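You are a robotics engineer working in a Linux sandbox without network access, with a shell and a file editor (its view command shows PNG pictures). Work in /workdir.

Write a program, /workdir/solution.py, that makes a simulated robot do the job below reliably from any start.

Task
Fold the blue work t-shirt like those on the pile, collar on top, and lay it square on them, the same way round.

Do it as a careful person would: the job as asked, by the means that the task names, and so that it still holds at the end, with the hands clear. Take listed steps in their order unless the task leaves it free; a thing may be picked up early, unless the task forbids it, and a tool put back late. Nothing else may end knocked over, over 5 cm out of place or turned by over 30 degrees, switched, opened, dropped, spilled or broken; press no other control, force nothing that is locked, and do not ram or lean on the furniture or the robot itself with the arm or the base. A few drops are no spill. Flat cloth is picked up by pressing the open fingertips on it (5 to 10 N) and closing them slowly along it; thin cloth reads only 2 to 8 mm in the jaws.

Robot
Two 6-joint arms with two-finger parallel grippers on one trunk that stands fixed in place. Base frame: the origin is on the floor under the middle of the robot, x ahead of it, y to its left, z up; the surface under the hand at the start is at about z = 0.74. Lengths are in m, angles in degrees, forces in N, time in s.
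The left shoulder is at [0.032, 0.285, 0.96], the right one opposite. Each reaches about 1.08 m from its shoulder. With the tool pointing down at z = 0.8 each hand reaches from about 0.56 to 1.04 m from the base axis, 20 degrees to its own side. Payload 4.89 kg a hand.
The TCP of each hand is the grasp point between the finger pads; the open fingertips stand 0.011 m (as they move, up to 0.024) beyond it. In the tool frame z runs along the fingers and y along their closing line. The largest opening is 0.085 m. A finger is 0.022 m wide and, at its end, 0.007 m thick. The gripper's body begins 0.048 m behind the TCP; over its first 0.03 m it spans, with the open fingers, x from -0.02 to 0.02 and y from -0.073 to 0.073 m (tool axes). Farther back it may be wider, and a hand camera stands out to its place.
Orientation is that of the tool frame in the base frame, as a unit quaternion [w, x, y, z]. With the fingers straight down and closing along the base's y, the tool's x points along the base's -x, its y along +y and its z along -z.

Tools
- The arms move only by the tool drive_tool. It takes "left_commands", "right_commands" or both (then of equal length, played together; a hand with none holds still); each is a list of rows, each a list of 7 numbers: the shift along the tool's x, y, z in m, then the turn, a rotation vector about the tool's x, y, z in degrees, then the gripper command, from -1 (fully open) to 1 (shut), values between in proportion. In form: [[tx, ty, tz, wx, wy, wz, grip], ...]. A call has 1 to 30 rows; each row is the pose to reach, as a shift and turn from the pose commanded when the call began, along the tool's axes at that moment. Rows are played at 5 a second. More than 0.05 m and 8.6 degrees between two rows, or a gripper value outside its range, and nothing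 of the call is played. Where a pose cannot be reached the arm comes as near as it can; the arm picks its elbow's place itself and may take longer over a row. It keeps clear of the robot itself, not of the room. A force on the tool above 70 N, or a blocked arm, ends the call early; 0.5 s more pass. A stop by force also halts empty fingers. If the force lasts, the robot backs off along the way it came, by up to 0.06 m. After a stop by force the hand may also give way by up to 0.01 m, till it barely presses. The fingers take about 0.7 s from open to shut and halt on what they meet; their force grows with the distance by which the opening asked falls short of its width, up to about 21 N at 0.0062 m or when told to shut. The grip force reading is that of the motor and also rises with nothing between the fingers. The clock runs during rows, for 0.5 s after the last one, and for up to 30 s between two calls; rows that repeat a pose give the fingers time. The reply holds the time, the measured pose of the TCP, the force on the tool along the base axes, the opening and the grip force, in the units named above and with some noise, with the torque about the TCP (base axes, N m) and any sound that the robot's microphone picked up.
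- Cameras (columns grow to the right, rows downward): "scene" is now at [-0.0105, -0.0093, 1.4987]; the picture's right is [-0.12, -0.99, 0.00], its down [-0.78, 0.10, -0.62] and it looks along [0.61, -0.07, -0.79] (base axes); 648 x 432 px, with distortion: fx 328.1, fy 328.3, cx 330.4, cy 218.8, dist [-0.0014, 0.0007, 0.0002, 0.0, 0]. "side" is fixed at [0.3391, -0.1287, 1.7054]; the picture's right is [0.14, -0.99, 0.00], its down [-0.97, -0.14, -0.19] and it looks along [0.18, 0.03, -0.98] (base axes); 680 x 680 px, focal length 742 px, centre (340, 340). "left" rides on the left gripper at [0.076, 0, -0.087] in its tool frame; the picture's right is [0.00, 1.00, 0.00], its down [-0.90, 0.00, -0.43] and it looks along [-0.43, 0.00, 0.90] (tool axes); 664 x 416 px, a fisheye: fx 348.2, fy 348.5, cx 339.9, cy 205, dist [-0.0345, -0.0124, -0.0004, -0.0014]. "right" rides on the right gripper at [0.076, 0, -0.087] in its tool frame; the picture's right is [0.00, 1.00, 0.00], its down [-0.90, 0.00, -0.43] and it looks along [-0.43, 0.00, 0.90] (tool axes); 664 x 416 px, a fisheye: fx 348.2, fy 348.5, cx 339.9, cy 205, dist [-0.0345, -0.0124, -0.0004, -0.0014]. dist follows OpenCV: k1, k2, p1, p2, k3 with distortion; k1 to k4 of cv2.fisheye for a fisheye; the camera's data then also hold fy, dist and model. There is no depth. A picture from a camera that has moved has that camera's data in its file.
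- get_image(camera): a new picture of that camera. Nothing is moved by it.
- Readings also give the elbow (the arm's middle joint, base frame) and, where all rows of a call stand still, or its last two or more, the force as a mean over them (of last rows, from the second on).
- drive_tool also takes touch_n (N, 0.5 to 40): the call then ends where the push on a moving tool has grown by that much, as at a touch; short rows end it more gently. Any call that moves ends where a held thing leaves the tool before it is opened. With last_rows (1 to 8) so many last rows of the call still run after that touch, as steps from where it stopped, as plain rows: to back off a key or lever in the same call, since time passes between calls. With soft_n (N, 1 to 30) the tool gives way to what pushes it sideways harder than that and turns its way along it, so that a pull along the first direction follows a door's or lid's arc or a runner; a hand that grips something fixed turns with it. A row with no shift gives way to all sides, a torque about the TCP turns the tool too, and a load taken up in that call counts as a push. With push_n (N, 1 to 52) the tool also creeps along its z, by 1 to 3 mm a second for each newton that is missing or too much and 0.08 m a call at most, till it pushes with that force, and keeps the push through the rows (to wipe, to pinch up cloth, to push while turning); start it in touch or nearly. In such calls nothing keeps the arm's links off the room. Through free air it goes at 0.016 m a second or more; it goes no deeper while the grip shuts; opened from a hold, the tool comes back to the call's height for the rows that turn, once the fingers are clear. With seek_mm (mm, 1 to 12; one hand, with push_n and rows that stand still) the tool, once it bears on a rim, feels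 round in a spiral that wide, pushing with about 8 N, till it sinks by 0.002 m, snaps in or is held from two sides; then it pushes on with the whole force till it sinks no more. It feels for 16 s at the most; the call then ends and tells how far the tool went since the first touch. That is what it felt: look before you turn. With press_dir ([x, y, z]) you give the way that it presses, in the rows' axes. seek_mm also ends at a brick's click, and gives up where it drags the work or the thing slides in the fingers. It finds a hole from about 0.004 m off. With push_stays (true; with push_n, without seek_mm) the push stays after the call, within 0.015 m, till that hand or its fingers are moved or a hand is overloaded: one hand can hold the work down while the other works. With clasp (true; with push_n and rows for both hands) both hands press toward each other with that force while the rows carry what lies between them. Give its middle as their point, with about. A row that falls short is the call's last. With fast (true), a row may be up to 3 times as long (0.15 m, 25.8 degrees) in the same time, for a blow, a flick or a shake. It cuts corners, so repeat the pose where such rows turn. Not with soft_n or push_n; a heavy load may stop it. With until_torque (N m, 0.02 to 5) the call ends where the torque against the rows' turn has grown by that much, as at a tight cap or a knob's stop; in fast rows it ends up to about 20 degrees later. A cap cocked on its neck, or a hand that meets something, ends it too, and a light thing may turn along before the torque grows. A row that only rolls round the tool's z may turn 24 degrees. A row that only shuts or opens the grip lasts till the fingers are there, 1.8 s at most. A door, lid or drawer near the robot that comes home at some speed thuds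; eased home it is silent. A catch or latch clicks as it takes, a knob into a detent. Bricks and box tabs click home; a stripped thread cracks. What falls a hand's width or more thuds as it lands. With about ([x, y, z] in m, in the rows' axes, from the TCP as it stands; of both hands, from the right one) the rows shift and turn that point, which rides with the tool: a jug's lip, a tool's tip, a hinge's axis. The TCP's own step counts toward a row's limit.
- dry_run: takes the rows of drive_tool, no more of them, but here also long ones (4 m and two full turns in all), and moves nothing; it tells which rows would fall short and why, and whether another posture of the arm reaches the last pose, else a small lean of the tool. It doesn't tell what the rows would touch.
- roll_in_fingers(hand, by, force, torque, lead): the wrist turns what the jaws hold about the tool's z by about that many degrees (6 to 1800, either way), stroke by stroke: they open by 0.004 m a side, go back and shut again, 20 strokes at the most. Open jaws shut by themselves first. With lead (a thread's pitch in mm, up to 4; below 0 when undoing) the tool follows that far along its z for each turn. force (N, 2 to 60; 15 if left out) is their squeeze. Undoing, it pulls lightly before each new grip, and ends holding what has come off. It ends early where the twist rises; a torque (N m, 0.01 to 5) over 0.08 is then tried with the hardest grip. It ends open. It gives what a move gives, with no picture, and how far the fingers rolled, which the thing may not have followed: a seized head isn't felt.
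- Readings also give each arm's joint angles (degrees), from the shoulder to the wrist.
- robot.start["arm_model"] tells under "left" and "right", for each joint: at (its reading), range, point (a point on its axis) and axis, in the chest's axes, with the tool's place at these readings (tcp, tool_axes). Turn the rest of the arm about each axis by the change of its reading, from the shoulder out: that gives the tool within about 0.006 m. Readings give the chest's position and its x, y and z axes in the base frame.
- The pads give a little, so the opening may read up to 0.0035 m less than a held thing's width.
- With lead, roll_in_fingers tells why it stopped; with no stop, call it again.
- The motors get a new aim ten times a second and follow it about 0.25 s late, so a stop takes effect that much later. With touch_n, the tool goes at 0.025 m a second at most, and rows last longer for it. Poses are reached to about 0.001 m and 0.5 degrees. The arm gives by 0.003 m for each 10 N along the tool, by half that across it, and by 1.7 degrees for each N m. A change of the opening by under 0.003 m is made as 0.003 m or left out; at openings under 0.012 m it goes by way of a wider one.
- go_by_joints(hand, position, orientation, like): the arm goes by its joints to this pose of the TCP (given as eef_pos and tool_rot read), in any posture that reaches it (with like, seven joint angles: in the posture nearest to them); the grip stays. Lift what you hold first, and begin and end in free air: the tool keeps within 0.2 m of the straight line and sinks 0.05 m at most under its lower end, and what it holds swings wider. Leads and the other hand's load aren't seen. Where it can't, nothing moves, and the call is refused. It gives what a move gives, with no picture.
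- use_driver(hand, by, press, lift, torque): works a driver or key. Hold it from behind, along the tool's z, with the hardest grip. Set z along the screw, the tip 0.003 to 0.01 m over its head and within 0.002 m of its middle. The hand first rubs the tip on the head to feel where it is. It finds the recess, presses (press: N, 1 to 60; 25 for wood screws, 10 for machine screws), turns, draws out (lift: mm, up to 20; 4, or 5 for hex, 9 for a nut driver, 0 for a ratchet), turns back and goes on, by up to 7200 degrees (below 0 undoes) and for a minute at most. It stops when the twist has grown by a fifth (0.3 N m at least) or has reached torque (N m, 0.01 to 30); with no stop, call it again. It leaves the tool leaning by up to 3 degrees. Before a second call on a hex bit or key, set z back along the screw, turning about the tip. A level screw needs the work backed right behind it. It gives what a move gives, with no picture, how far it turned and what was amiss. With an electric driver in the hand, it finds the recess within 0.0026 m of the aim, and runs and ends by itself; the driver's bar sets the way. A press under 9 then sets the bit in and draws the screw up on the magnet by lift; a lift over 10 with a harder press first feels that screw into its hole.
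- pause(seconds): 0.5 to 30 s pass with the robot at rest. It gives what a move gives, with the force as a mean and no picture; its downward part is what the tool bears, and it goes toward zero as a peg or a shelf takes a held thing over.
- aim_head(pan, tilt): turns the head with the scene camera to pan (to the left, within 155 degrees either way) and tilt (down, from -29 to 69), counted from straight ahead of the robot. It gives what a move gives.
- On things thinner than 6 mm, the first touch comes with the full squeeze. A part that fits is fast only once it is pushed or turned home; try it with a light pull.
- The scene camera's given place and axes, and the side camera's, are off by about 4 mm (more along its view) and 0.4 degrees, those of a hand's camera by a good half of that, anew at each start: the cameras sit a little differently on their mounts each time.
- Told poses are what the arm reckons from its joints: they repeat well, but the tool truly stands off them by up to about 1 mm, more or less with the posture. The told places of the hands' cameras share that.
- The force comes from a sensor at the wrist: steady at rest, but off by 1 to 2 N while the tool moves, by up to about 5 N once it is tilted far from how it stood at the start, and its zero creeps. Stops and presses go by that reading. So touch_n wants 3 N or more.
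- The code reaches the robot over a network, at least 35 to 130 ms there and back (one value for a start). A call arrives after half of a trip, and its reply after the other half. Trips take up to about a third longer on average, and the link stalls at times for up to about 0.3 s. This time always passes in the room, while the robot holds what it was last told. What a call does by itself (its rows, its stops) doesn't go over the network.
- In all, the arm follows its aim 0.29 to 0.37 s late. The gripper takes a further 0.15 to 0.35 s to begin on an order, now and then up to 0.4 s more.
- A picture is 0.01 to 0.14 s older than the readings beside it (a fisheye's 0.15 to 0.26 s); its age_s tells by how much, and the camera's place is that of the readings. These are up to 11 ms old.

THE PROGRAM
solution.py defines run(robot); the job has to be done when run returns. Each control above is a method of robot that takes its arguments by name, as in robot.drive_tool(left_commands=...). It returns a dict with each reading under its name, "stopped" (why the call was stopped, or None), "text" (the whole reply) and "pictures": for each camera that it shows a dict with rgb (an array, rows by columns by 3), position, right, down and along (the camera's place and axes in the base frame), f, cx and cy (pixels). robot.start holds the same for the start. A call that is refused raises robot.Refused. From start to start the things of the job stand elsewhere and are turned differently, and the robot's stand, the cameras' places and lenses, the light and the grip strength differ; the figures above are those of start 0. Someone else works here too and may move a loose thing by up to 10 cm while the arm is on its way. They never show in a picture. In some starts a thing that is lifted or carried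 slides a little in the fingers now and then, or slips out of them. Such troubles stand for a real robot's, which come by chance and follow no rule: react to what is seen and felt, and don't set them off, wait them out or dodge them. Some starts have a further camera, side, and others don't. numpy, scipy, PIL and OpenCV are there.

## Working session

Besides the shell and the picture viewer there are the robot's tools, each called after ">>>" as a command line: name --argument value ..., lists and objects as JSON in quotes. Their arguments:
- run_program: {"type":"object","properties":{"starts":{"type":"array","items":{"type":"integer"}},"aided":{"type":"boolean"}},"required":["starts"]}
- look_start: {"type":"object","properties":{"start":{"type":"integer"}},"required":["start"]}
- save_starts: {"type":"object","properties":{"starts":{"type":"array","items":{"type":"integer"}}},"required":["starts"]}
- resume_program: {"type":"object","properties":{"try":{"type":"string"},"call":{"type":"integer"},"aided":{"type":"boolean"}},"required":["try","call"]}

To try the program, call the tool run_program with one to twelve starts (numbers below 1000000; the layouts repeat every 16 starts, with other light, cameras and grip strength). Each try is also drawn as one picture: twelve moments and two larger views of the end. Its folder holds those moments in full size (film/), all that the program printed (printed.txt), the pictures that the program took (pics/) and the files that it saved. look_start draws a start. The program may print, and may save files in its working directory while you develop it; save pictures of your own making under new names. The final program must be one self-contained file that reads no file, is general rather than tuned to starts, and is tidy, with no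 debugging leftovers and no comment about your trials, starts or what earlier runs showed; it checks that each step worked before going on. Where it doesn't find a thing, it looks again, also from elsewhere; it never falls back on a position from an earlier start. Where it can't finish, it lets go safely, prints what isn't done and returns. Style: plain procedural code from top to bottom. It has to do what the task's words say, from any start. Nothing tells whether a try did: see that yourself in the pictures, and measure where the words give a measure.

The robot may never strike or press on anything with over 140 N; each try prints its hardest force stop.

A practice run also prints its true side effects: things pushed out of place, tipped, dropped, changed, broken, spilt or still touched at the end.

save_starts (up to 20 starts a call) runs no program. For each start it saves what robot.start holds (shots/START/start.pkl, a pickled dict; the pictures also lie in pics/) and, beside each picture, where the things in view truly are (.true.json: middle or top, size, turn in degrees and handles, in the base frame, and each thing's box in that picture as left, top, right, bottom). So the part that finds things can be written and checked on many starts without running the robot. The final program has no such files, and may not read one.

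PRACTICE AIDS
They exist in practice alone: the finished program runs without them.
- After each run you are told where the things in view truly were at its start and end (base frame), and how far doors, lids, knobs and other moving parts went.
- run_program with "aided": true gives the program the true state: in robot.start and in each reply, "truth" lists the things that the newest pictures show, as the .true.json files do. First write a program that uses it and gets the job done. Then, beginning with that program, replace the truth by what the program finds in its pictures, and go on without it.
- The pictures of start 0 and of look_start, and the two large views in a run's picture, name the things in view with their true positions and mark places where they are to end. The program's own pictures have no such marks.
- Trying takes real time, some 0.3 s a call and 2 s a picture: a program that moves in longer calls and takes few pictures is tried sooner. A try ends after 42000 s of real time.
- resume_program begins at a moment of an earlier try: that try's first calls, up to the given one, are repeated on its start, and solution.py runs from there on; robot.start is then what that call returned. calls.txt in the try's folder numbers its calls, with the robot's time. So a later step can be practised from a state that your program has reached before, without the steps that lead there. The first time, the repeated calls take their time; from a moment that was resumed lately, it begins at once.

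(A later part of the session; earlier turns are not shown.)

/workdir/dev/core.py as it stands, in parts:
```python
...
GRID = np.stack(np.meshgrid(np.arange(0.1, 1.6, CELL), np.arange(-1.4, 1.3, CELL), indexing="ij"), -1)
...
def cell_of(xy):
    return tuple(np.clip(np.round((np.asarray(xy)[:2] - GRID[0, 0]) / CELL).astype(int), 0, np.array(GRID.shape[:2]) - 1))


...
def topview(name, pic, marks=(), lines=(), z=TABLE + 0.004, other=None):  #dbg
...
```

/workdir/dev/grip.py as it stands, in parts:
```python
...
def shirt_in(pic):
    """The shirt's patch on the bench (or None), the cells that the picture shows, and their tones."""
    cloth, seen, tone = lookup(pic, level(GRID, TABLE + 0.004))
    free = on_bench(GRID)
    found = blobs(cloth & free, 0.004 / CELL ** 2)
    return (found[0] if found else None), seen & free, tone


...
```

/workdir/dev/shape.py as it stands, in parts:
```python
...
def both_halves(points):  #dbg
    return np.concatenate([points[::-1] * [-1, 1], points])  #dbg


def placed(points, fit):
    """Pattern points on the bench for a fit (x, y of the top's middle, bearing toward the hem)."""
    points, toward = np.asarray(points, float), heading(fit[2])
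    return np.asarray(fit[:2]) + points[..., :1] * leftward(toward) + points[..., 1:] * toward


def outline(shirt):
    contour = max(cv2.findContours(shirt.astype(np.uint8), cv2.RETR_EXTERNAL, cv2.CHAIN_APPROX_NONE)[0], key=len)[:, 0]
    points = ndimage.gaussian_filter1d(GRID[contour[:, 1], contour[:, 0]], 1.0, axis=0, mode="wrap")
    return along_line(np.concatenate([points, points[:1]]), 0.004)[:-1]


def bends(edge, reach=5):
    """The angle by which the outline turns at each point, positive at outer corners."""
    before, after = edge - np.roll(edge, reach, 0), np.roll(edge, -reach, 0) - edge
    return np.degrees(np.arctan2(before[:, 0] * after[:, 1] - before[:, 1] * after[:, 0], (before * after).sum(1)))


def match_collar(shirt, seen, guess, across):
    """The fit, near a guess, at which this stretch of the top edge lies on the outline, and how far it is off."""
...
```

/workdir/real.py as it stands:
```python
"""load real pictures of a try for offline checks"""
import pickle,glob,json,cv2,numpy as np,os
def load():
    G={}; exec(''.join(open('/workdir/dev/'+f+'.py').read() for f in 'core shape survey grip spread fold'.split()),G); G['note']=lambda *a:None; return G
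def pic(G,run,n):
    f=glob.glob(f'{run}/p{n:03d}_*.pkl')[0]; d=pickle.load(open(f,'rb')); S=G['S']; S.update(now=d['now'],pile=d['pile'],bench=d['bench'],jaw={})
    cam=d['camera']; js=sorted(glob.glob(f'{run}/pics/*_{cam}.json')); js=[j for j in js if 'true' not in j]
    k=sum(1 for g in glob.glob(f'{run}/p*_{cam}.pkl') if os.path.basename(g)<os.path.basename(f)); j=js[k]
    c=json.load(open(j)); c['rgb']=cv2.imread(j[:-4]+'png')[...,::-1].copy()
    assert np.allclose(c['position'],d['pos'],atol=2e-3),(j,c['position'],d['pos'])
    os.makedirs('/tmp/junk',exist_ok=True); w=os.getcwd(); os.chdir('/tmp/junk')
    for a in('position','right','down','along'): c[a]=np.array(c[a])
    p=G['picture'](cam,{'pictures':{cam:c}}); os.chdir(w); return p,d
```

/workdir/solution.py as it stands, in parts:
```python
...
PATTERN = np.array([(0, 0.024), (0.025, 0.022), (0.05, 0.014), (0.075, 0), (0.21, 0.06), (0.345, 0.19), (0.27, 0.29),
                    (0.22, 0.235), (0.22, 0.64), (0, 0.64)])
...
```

```bash
cd /workdir && cat > t16.py <<'EOF'
import real,cv2,numpy as np,glob,re,os,pickle
from scipy import ndimage
G=real.load(); globals().update({k:v for k,v in G.items() if not k.startswith('__')})
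def neck_peaks(shirt, y):
    edge = outline(shirt)
    bend = bends(edge, 4)
    near = edge[:, 0] < edge[np.abs(edge[:, 1] - y) < 0.12, 0].min() + 0.035
    tops = np.flatnonzero(near & (bend >= ndimage.maximum_filter1d(bend, 9, mode="wrap")))
    pairs = [(bend[a] + bend[b] - 400 * abs((edge[a, 1] + edge[b, 1]) / 2 - y), a, b) for a in tops for b in tops if 0.08 < edge[a, 1] - edge[b, 1] < 0.16]
    if not pairs: return None
    score, a, b = max(pairs)
    return edge[a], edge[b], bend[a], bend[b], score
ims=[]
for run in sorted(glob.glob('runs/01[34]_*')):
    L=[l for l in open(run+'/log.txt') if not l.startswith(('t=','   truth'))]
    for i,l in enumerate(L):
        if l.startswith('collar') and l.rstrip().endswith(', 0.0]'):
            n=[int(x.split()[1]) for x in L[:i] if x.startswith('   pic') and 'scene' in x][-1]
            try: p,d=real.pic(G,run,n)
            except Exception as e: print(run,n,repr(e)[:60]); continue
            shirt,seen,tone=shirt_in(p); y=(d['now']['left_eef_pos'][1]+d['now']['right_eef_pos'][1])/2
            t=d['truth']; span=d['now']['left_eef_pos'][1]-d['now']['right_eef_pos'][1]
            r=neck_peaks(shirt,y); true=t['neck'][2]<0.76 and t['neck'][0]<GRID[shirt][:,0].min()+0.08
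            print(run[5:],n,'TRUE' if true else '    ','span %.3f'%span,'neck-y %.3f'%(t['neck'][1]-y), r and 'mid-neck %.3f apart %.3f bends %.0f %.0f score %.0f'%((r[0][1]+r[1][1])/2-t['neck'][1],r[0][1]-r[1][1],*r[2:]))
            if true:
                G['save']=lambda name,im:ims.append(im)
                topview('',p,r[:2] if r else [])
                i0,j0=cell_of([GRID[shirt][:,0].min(),y]); im=ims.pop(); i0=399-i0; j0=699-(j0-130); ims.append(cv2.resize(im[max(i0-70,0):i0+20,j0-90:j0+90],(360,180)))
while len(ims)%5: ims.append(ims[0]*0)
cv2.imwrite('v/m0.png',np.vstack([np.hstack(ims[i:i+5]) for i in range(0,len(ims),5)]))
EOF
python3 t16.py
```

```text
014_start0 17      span 0.455 neck-y -0.162 mid-neck 0.057 apart 0.125 bends 11 57 score 26
014_start0 37 TRUE span 0.447 neck-y -0.037 mid-neck 0.001 apart 0.154 bends 66 65 score 116
014_start1 21 TRUE span 0.367 neck-y 0.159 mid-neck -0.012 apart 0.098 bends 59 43 score 44
014_start11 18      span 0.322 neck-y 0.139 mid-neck -0.171 apart 0.095 bends 55 38 score 80
014_start11 43 TRUE span 0.445 neck-y 0.034 mid-neck -0.011 apart 0.133 bends 38 54 score 83
014_start13 17      span 0.453 neck-y -0.175 mid-neck 0.090 apart 0.152 bends 7 52 score 25
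014_start13 28      span 0.318 neck-y 0.143 mid-neck -0.151 apart 0.108 bends 15 14 score 26
014_start14 27 TRUE span 0.476 neck-y 0.003 mid-neck -0.003 apart 0.143 bends 61 66 score 127
014_start2 18      span 0.335 neck-y -0.185 mid-neck 0.143 apart 0.107 bends 3 49 score 36
014_start2 33 TRUE span 0.479 neck-y -0.048 mid-neck 0.005 apart 0.128 bends 66 37 score 86
014_start3 21 TRUE span 0.470 neck-y 0.074 mid-neck -0.001 apart 0.145 bends 45 53 score 69
014_start5 17      span 0.424 neck-y -0.172 mid-neck 0.172 apart 0.153 bends 13 30 score 43
014_start5 37 TRUE span 0.441 neck-y 0.033 mid-neck -0.000 apart 0.154 bends 44 46 score 77
014_start6 24 TRUE span 0.453 neck-y 0.017 mid-neck -0.001 apart 0.122 bends 27 39 score 59
014_start7 24 TRUE span 0.464 neck-y 0.002 mid-neck 0.007 apart 0.137 bends 54 59 score 109
014_start8 17      span 0.391 neck-y -0.192 mid-neck 0.107 apart 0.113 bends 20 70 score 56
014_start8 28      span 0.330 neck-y 0.198 mid-neck -0.234 apart 0.115 bends 14 8 score 8
014_start8 42      span 0.322 neck-y 0.190 mid-neck -0.148 apart 0.099 bends 61 16 score 60
014_start9 17      span 0.377 neck-y -0.184 mid-neck 0.137 apart 0.092 bends 19 22 score 23
014_start9 28      span 0.477 neck-y 0.165 mid-neck -0.087 apart 0.153 bends 81 16 score 66
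```

```bash
cd /workdir && cat > t17.py <<'EOF'
import real,cv2,numpy as np,glob,re,os,pickle,sys
from scipy import ndimage
G=real.load(); globals().update({k:v for k,v in G.items() if not k.startswith('__')})
ims=[]
for run in sorted(glob.glob('runs/014_*')):
    L=[l for l in open(run+'/log.txt') if not l.startswith(('t=','   truth'))]
    for i,l in enumerate(L):
        if l.startswith('collar') and l.rstrip().endswith(', 90.0]'):
            guess=np.array(eval(l.split('guess')[1]))
            nr=[int(x.split()[1]) for x in L[:i] if x.startswith('   pic') and 'right' in x][-1]; nl=[int(x.split()[1]) for x in L[:i] if x.startswith('   pic') and 'left' in x][-1]
            pl,d=real.pic(G,run,nl); p,d=real.pic(G,run,nr)
            shirt,seen,tone=shirt_in(p); t=d['truth']; out=[]
            for ac in ((-0.1,0.17),(-0.06,0.2),(-0.08,0.36)):
                fit,err=match_collar(shirt,seen,guess,ac); out.append((fit,err))
            print(run[5:],nr,'neck',t['neck'],'corners',np.round(np.array(t['own_corners'])[:,:2],2).tolist(),*['| %s %.1f'%(np.round([*(placed([0,0.018],f)-t['neck'][:2]),f[2]],3),e*1000) for f,e in out])
            G['save']=lambda name,im:ims.append(im[30:350,130:520])
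            topview('',p,[c[:2] for c in t['own_corners']],[placed(both_halves(PATTERN),out[1][0])],other=pl)
while len(ims)%5: ims.append(ims[0]*0)
cv2.imwrite('v/m0.png',np.clip(np.vstack([np.hstack(ims[i:i+5]) for i in range(0,len(ims),5)])*1.35,0,255))
EOF
python3 t17.py
```

```text
014_start0 21 neck [0.631, 0.335, 0.742] corners [[0.56, -0.3], [0.78, -0.17], [0.8, 0.35], [0.33, 0.12]] | [ 7.90e-02 -6.05e-01  1.02e+02] 5.5 | [  0.143  -0.556 122.   ] 5.0 | [  0.187  -0.544 124.   ] 5.7
014_start1 25 neck [0.827, 0.073, 0.766] corners [[0.81, 0.61], [0.71, 0.56], [0.56, 0.17], [0.66, 0.28]] | [-5.80e-02  2.40e-02  7.55e+01] 4.2 | [4.0e-03 4.3e-02 9.6e+01] 4.8 | [5.0e-03 4.3e-02 9.6e+01] 5.2
014_start14 31 neck [0.789, -0.25, 0.742] corners [[0.74, 0.35], [0.85, 0.37], [0.8, -0.09], [0.44, -0.11]] | [-5.00e-03 -0.00e+00  8.95e+01] 2.7 | [-5.00e-03 -0.00e+00  8.95e+01] 1.4 | [-1.00e-02 -1.00e-03  8.65e+01] 3.0
014_start14 36 neck [0.801, -0.247, 0.742] corners [[0.82, 0.24], [0.68, 0.28], [0.46, -0.07], [0.81, -0.11]] | [-1.3e-02  3.0e-03  8.4e+01] 2.9 | [-1.20e-02  4.00e-03  8.45e+01] 1.6 | [-1.8e-02 -0.0e+00  8.1e+01] 3.1
014_start2 37 neck [0.717, -0.22, 0.742] corners [[0.51, 0.44], [0.77, 0.44], [0.74, -0.07], [0.36, -0.09]] | [-4.00e-03  6.00e-03  8.75e+01] 2.1 | [-3.0e-03  6.0e-03  8.8e+01] 1.2 | [-4.e-03  7.e-03  9.e+01] 2.3
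014_start3 25 neck [1.026, -0.135, 0.743] corners [[0.97, 0.55], [0.76, 0.52], [0.66, -0.03], [0.88, 0.11]] | [-1.20e-01  2.20e-02  8.05e+01] 4.4 | [-1.800e-02  4.300e-02  1.015e+02] 4.6 | [-1.20e-02  3.40e-02  9.85e+01] 4.6
014_start5 21 neck [0.638, 0.261, 0.742] corners [[0.81, -0.19], [0.52, -0.26], [0.33, 0.21], [0.78, 0.34]] | [ 7.400e-02 -4.990e-01  1.035e+02] 5.1 | [ 8.500e-02 -4.990e-01  1.035e+02] 4.8 | [  0.189  -0.442 122.   ] 5.2
014_start6 28 neck [0.757, -0.037, 0.742] corners [[0.8, 0.62], [0.55, 0.62], [0.39, 0.09], [0.73, 0.13]] | [-3.00e-03  6.00e-03  9.15e+01] 4.1 | [-4.0e-03  5.0e-03  9.1e+01] 3.1 | [0.0e+00 7.0e-03 9.3e+01] 2.8
014_start7 28 neck [0.721, -0.269, 0.742] corners [[0.67, 0.23], [0.77, 0.35], [0.8, -0.17], [0.38, -0.12]] | [-6.0e-03  6.0e-03  8.9e+01] 2.6 | [-2.0e-03  5.0e-03  8.9e+01] 1.6 | [-1.90e-02  7.00e-03  8.65e+01] 2.5
014_start7 33 neck [0.748, -0.24, 0.742] corners [[0.88, 0.23], [0.7, 0.27], [0.43, -0.04], [0.78, -0.16]] | [-2.0e-02  9.0e-03  8.3e+01] 2.0 | [-2.00e-02  9.00e-03  8.25e+01] 1.3 | [-1.5e-02  8.0e-03  8.3e+01] 4.0
014_start7 38 neck [0.711, -0.285, 0.742] corners [[0.58, 0.3], [0.82, 0.29], [0.8, -0.16], [0.39, -0.12]] | [-2.00e-03  5.00e-03  9.05e+01] 3.2 | [-2.00e-03  5.00e-03  9.05e+01] 2.0 | [4.e-03 5.e-03 9.e+01] 4.5
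014_start9 32 neck [0.841, 0.411, 0.78] corners [[0.52, -0.07], [0.86, -0.21], [0.72, 0.28], [0.59, 0.41]] | [-0.135 -0.565 74.5  ] 4.7 | [-2.00e-03 -5.68e-01  9.50e+01] 4.7 | [-2.00e-03 -5.73e-01  9.30e+01] 4.0[ WARN:0@8.374] global loadsave.cpp:1063 imwrite_ Unsupported depth image for selected encoder is fallbacked to CV_8U.
```

View /workdir/v/m0.png

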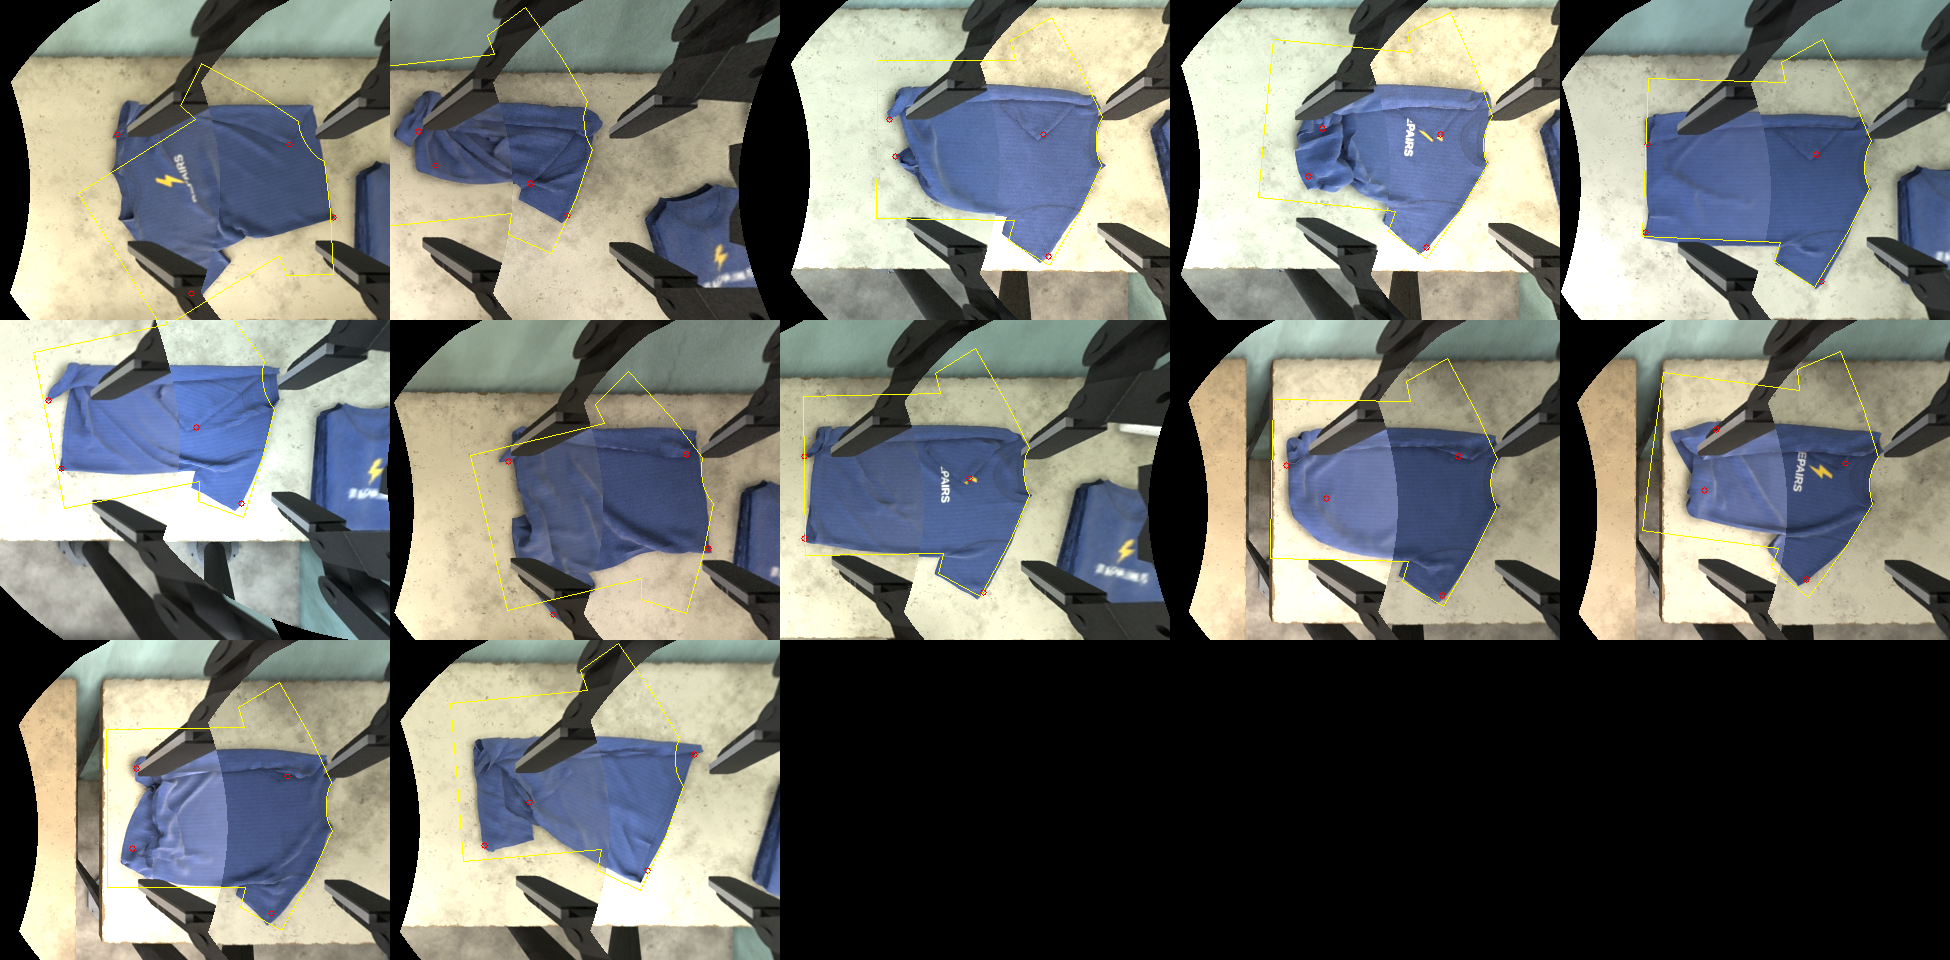

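```bash
cd /workdir && grep -v "^t=" runs/014_start1/log.txt | cut -c1-190 | tail -42 | head -24; cat > t18.py <<'EOF'
import real,cv2,numpy as np,sys
G=real.load(); globals().update({k:v for k,v in G.items() if not k.startswith('__')})
ims=[]; G['save']=lambda name,im:ims.append(im)
for a in sys.argv[2:]:
    p,d=real.pic(G,'runs/'+sys.argv[1],int(a)); shirt,seen,tone=shirt_in(p)
    topview('',p,[],[outline(shirt)] if shirt is not None else [])
cv2.imwrite('v/m0.png',np.hstack(ims))
EOF
ls runs/014_start1/p03*
```

```text
   truth scene [[0.613, 0.109, 0.872], [0.657, 0.168, 1.112], [0.574, 0.2, 1.437], [0.526, 0.097, 0.894]] [0.491, 0.125, 1.163] 0.08 1.561
   pic 30 scene
hanging 0.696 0 0.0
   truth scene [[0.566, 0.172, 0.754], [0.636, -0.054, 0.763], [0.51, -0.02, 1.091], [0.483, 0.124, 0.741]] [0.509, -0.097, 0.815] 0.12 1.206
   pic 31 scene
   truth left [[0.566, 0.172, 0.754], [0.636, -0.054, 0.763], [0.512, -0.021, 1.091], [0.483, 0.124, 0.741]] [0.509, -0.097, 0.815] 0.12 1.206
   pic 32 left
target left [0.694, -0.019] [0.0, -1.0] 0.045 ->
   truth scene [[0.566, 0.172, 0.754], [0.636, -0.054, 0.763], [0.512, -0.02, 1.091], [0.483, 0.124, 0.741]] [0.509, -0.098, 0.815] 0.12 1.206
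   pic 33 scene
   truth left [[0.566, 0.172, 0.754], [0.636, -0.054, 0.763], [0.512, -0.021, 1.091], [0.483, 0.124, 0.741]] [0.51, -0.097, 0.815] 0.12 1.206
   pic 34 left
target left [0.694, -0.019] [0.0, -1.0] 0.045 ->
   truth scene [[0.593, 0.107, 0.874], [0.64, 0.155, 1.11], [0.571, 0.202, 1.441], [0.522, 0.125, 0.898]] [0.494, 0.127, 1.164] 0.07 1.564
   pic 35 scene
hanging 0.704 0 0.0
   truth scene [[0.557, 0.171, 0.754], [0.615, -0.017, 0.774], [0.512, -0.022, 1.096], [0.505, 0.132, 0.741]] [0.519, -0.101, 0.82] 0.11 1.213
   pic 36 scene
   truth left [[0.557, 0.171, 0.754], [0.615, -0.016, 0.774], [0.512, -0.021, 1.097], [0.505, 0.132, 0.741]] [0.517, -0.101, 0.82] 0.11 1.213
   pic 37 left
target left [0.693, -0.007] [0.0, -1.0] 0.045 ->
   truth scene [[0.557, 0.171, 0.754], [0.615, -0.017, 0.774], [0.512, -0.022, 1.096], [0.505, 0.132, 0.741]] [0.519, -0.101, 0.82] 0.11 1.213
   pic 38 scene
   truth left [[0.557, 0.171, 0.754], [0.615, -0.017, 0.774], [0.511, -0.022, 1.096], [0.505, 0.132, 0.741]] [0.519, -0.102, 0.82] 0.11 1.213
runs/014_start1/p030_scene.pkl
runs/014_start1/p031_scene.pkl
runs/014_start1/p032_left.pkl
runs/014_start1/p033_scene.pkl
runs/014_start1/p034_left.pkl
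runs/014_start1/p035_scene.pkl
runs/014_start1/p036_scene.pkl
runs/014_start1/p037_left.pkl
runs/014_start1/p038_scene.pkl
runs/014_start1/p039_left.pkl
```

```bash
cd /workdir && python3 t18.py 014_start1 31 36 && echo ok
```

```text
ok
```

View /workdir/v/m0.png

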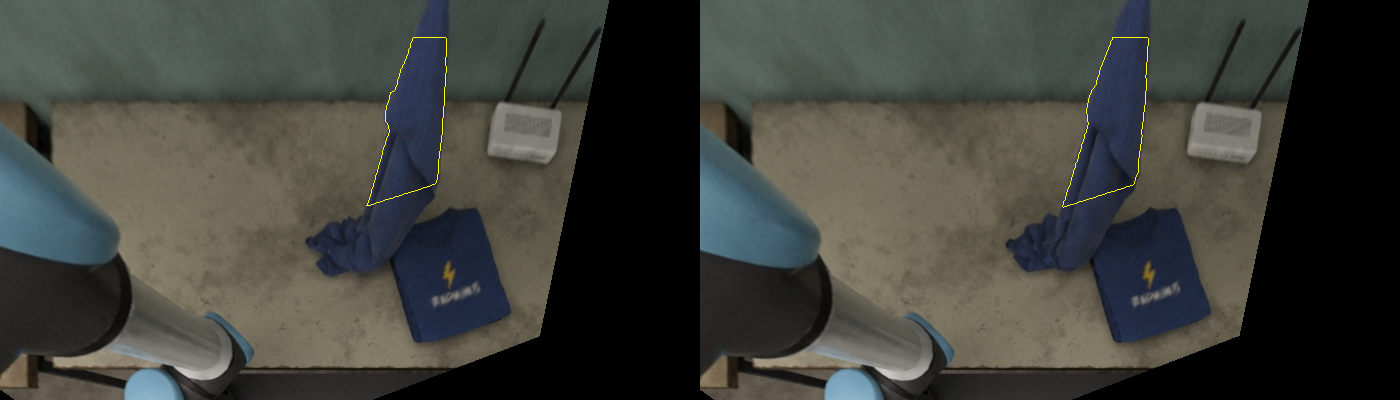

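```bash
cd /workdir && cat t13.py | head -30; cat > t19.py <<'EOF'
import real,cv2,numpy as np,pickle
from scipy import ndimage
G=real.load(); globals().update({k:v for k,v in G.items() if not k.startswith('__')})
D=pickle.load(open('/tmp/lays.pkl','rb')); print(D[0].keys())
names=['H1','H2','Sa','Sb','N']
for d in D:
    c=np.array(d['truth']['own_corners']+[d['truth']['neck']]); P=GRID[d['shirt']]
    tip=P[P[:,0].argmin()]
    now=pickle.load(open([f for f in __import__('glob').glob(f"{d['run']}/p{d['n']:03d}_*.pkl")][0],'rb'))['now']
    L,R=np.array(now['left_eef_pos']),np.array(now['right_eef_pos'])
    def what(p):
        k=np.linalg.norm(c-p,axis=1); return '%s%02d'%(names[k.argmin()],k.min()*100)
    t=what(np.array([*tip,0.74])); off=tip[1]-(L[1]+R[1])/2
    if d['span']>0.3 and d['depth']<0.56 or t[0]=='S': print(d['run'][5:].ljust(12),'span %.2f depth %.2f off %+.2f'%(d['span'],d['depth'],off),'L',what(L),'R',what(R),'tip',t)
EOF
python3 t19.py | sort -k3,3r
```

```text
# dataset of head pictures after a lay
import real,cv2,numpy as np,glob,pickle
G=real.load(); data=[]
for run in sorted(glob.glob('runs/01[34]_start*')):
    L=open(run+'/log.txt').read().split('\n')
    if not glob.glob(run+'/p0*.pkl'): continue
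    for i,l in enumerate(L):
        if l.startswith('hanging') and float(l.split()[-1])>0.1:
            nxt=[x for x in L[i+1:i+7]]
            ts=[x for x in nxt if x.startswith('t=')]
            pics=[j for j,x in enumerate(nxt) if x.strip().startswith('pic') and 'scene' in x]
            if not pics: continue
            n=int(nxt[pics[0]].split()[1])
            try: p,d=real.pic(G,run,n)
            except Exception as e: print(run,n,'fail',e); continue
            sh,seen,tone=G['shirt_in'](p)
            data.append(dict(run=run,n=n,depth=float(l.split()[1]),span=float(l.split()[-1]),shirt=sh,seen=seen,truth=d['truth'],now=d['now'],pile=d['pile'],bench=d['bench'],print=int(l.split()[2])))
pickle.dump(data,open('/tmp/lays.pkl','wb')); print(len(data))
014_start13  span 0.82 depth 0.44 off -0.15 L Sa02 R H103 tip Sb01
014_start8   span 0.81 depth 0.44 off -0.12 L Sa02 R H101 tip Sb00
014_start14  span 0.77 depth 0.39 off -0.16 L Sa03 R H102 tip Sb02
014_start9   span 0.77 depth 0.52 off -0.20 L Sa03 R Sb03 tip H101
013_start2   span 0.76 depth 0.44 off +0.00 L H106 R Sa02 tip Sb10
014_start13  span 0.76 depth 0.42 off -0.13 L N07 R H216 tip H117
014_start6   span 0.76 depth 0.39 off +0.14 L H203 R Sb02 tip Sa03
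014_start5   span 0.75 depth 0.42 off +0.13 L H202 R N07 tip H101
013_start3   span 0.74 depth 0.42 off -0.11 L N13 R H202 tip H101
013_start7   span 0.74 depth 0.37 off -0.11 L N08 R H202 tip H104
014_start0   span 0.74 depth 0.38 off +0.12 L H102 R N07 tip H201
013_start0   span 0.73 depth 0.43 off +0.10 L H205 R Sb13 tip H103
014_start11  span 0.73 depth 0.44 off -0.10 L Sb03 R H215 tip Sa02
014_start9   span 0.73 depth 0.36 off -0.10 L Sa02 R H106 tip H205
013_start0   span 0.72 depth 0.38 off +0.10 L H106 R N09 tip H203
013_start13  span 0.72 depth 0.47 off +0.12 L H104 R Sa03 tip Sb01
013_start8   span 0.72 depth 0.35 off -0.17 L N05 R H102 tip H202
014_start0   span 0.72 depth 0.48 off +0.15 L H202 R N01 tip H102
014_start2   span 0.72 depth 0.50 off +0.13 L H213 R Sb03 tip Sa02
014_start1   span 0.71 depth 0.41 off -0.03 L Sb14 R H213 tip Sa02
014_start8   span 0.71 depth 0.32 off -0.10 L H212 R N02 tip Sa02
014_start8   span 0.71 depth 0.39 off +0.05 L N08 R H202 tip Sa01
014_start13  span 0.70 depth 0.38 off -0.08 L H211 R N05 tip Sa02
014_start3   span 0.70 depth 0.44 off -0.00 L Sb14 R H212 tip Sa01
013_start5   span 0.69 depth 0.44 off +0.13 L H102 R N10 tip H201
014_start0   span 0.69 depth 0.36 off -0.08 L H211 R N07 tip Sa01
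014_start14  span 0.69 depth 0.26 off -0.14 L Sb02 R Sa03 tip H102
014_start2   span 0.69 depth 0.31 off -0.27 L Sa02 R H109 tip Sb00
014_start6   span 0.69 depth 0.40 off -0.02 L Sb11 R H213 tip Sa02
013_start0   span 0.68 depth 0.39 off -0.09 L H211 R N06 tip Sa01
013_start1   span 0.68 depth 0.42 off -0.03 L Sb12 R H213 tip Sa04
013_start5   span 0.68 depth 0.38 off -0.10 L H209 R N06 tip Sa01
013_start7   span 0.68 depth 0.43 off -0.04 L Sb11 R H213 tip Sa04
014_start0   span 0.68 depth 0.42 off +0.18 L H202 R N07 tip H101
014_start11  span 0.68 depth 0.44 off -0.02 L Sb04 R H215 tip Sa01
014_start13  span 0.68 depth 0.53 off -0.00 L Sa05 R H217 tip Sb01
014_start5   span 0.68 depth 0.42 off +0.22 L H101 R N07 tip H201
013_start13  span 0.67 depth 0.52 off +0.00 L H215 R Sb03 tip Sa02
013_start3   span 0.67 depth 0.43 off +0.02 L Sb13 R H213 tip Sa00
013_start6   span 0.67 depth 0.43 off -0.03 L Sb11 R H213 tip Sa03
013_start9   span 0.67 depth 0.29 off +0.14 L Sa03 R Sb03 tip H101
014_start14  span 0.67 depth 0.48 off -0.20 L Sa03 R Sb03 tip H101
014_start5   span 0.67 depth 0.39 off +0.16 L H101 R N02 tip H201
013_start1   span 0.66 depth 0.33 off -0.12 L Sb06 R H206 tip H101
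013_start11  span 0.66 depth 0.32 off -0.21 L N05 R H110 tip H200
013_start14  span 0.66 depth 0.40 off +0.05 L N12 R H211 tip Sa02
013_start2   span 0.66 depth 0.35 off -0.10 L H208 R N03 tip Sa02
013_start8   span 0.66 depth 0.35 off +0.25 L H208 R N04 tip H101
013_start9   span 0.66 depth 0.47 off -0.10 L Sa09 R H102 tip Sb02
014_start11  span 0.66 depth 0.37 off -0.13 L N06 R H214 tip H113
014_start3   span 0.66 depth 0.44 off +0.08 L H117 R Sa01 tip Sb08
014_start3   span 0.66 depth 0.45 off +0.06 L H115 R Sa07 tip Sb00
014_start6   span 0.66 depth 0.46 off -0.23 L H203 R N08 tip Sb02
014_start9   span 0.66 depth 0.33 off -0.13 L H211 R N02 tip Sa01
013_start14  span 0.65 depth 0.34 off +0.09 L N02 R H203 tip Sa03
013_start8   span 0.65 depth 0.35 off +0.25 L H210 R N04 tip H101
014_start13  span 0.65 depth 0.54 off +0.00 L Sa05 R Sb02 tip H219
014_start6   span 0.65 depth 0.51 off +0.14 L Sa07 R Sb03 tip H208
013_start5   span 0.64 depth 0.43 off +0.18 L H201 R N09 tip H105
013_start8   span 0.64 depth 0.42 off -0.23 L N06 R H203 tip H101
014_start3   span 0.64 depth 0.52 off +0.14 L H214 R Sb02 tip Sa01
013_start7   span 0.61 depth 0.47 off -0.15 L N11 R H108 tip H209
013_start3   span 0.60 depth 0.40 off -0.25 L N13 R H102 tip H204
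014_start7   span 0.60 depth 0.44 off -0.04 L Sa15 R H213 tip Sb01
013_start0   span 0.59 depth 0.48 off -0.25 L H204 R N10 tip Sb02
013_start13  span 0.59 depth 0.53 off -0.14 L Sa02 R Sb03 tip H111
014_start8   span 0.59 depth 0.47 off -0.15 L Sa02 R H202 tip Sb00
013_start6   span 0.58 depth 0.39 off +0.03 L N08 R H211 tip Sa02
014_start1   span 0.57 depth 0.54 off +0.01 L Sb13 R Sa02 tip H113
013_start11  span 0.56 depth 0.32 off +0.06 L N02 R H206 tip Sb03
014_start14  span 0.56 depth 0.59 off +0.07 L Sb02 R H102 tip Sa03
014_start3   span 0.56 depth 0.54 off -0.18 L Sb14 R Sa02 tip H202
014_start5   span 0.56 depth 0.32 off -0.00 L H210 R N07 tip Sb01
014_start6   span 0.56 depth 0.53 off -0.16 L Sb13 R Sa03 tip H205
013_start9   span 0.55 depth 0.57 off -0.23 L H102 R Sb03 tip Sa09
013_start1   span 0.54 depth 0.51 off -0.26 L Sb12 R Sa03 tip H200
013_start1   span 0.54 depth 0.54 off -0.00 L Sb06 R Sa06 tip H222
013_start9   span 0.54 depth 0.57 off +0.17 L Sb02 R H102 tip Sa15
013_start6   span 0.53 depth 0.50 off -0.23 L Sb11 R Sa02 tip H200
013_start1   span 0.52 depth 0.60 off +0.13 L Sb06 R H103 tip Sa05
014_start11  span 0.52 depth 0.53 off -0.04 L Sb03 R Sa02 tip H213
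014_start9   span 0.52 depth 0.43 off -0.05 L Sb24 R Sa09 tip H201
014_start2   span 0.51 depth 0.54 off -0.05 L Sa05 R Sb03 tip H118
013_start3   span 0.50 depth 0.55 off +0.06 L Sb15 R Sa01 tip H109
013_start9   span 0.50 depth 0.54 off -0.22 L Sb02 R Sa16 tip H205
dict_keys(['run', 'n', 'depth', 'span', 'shirt', 'seen', 'truth', 'now', 'pile', 'bench', 'print'])
```

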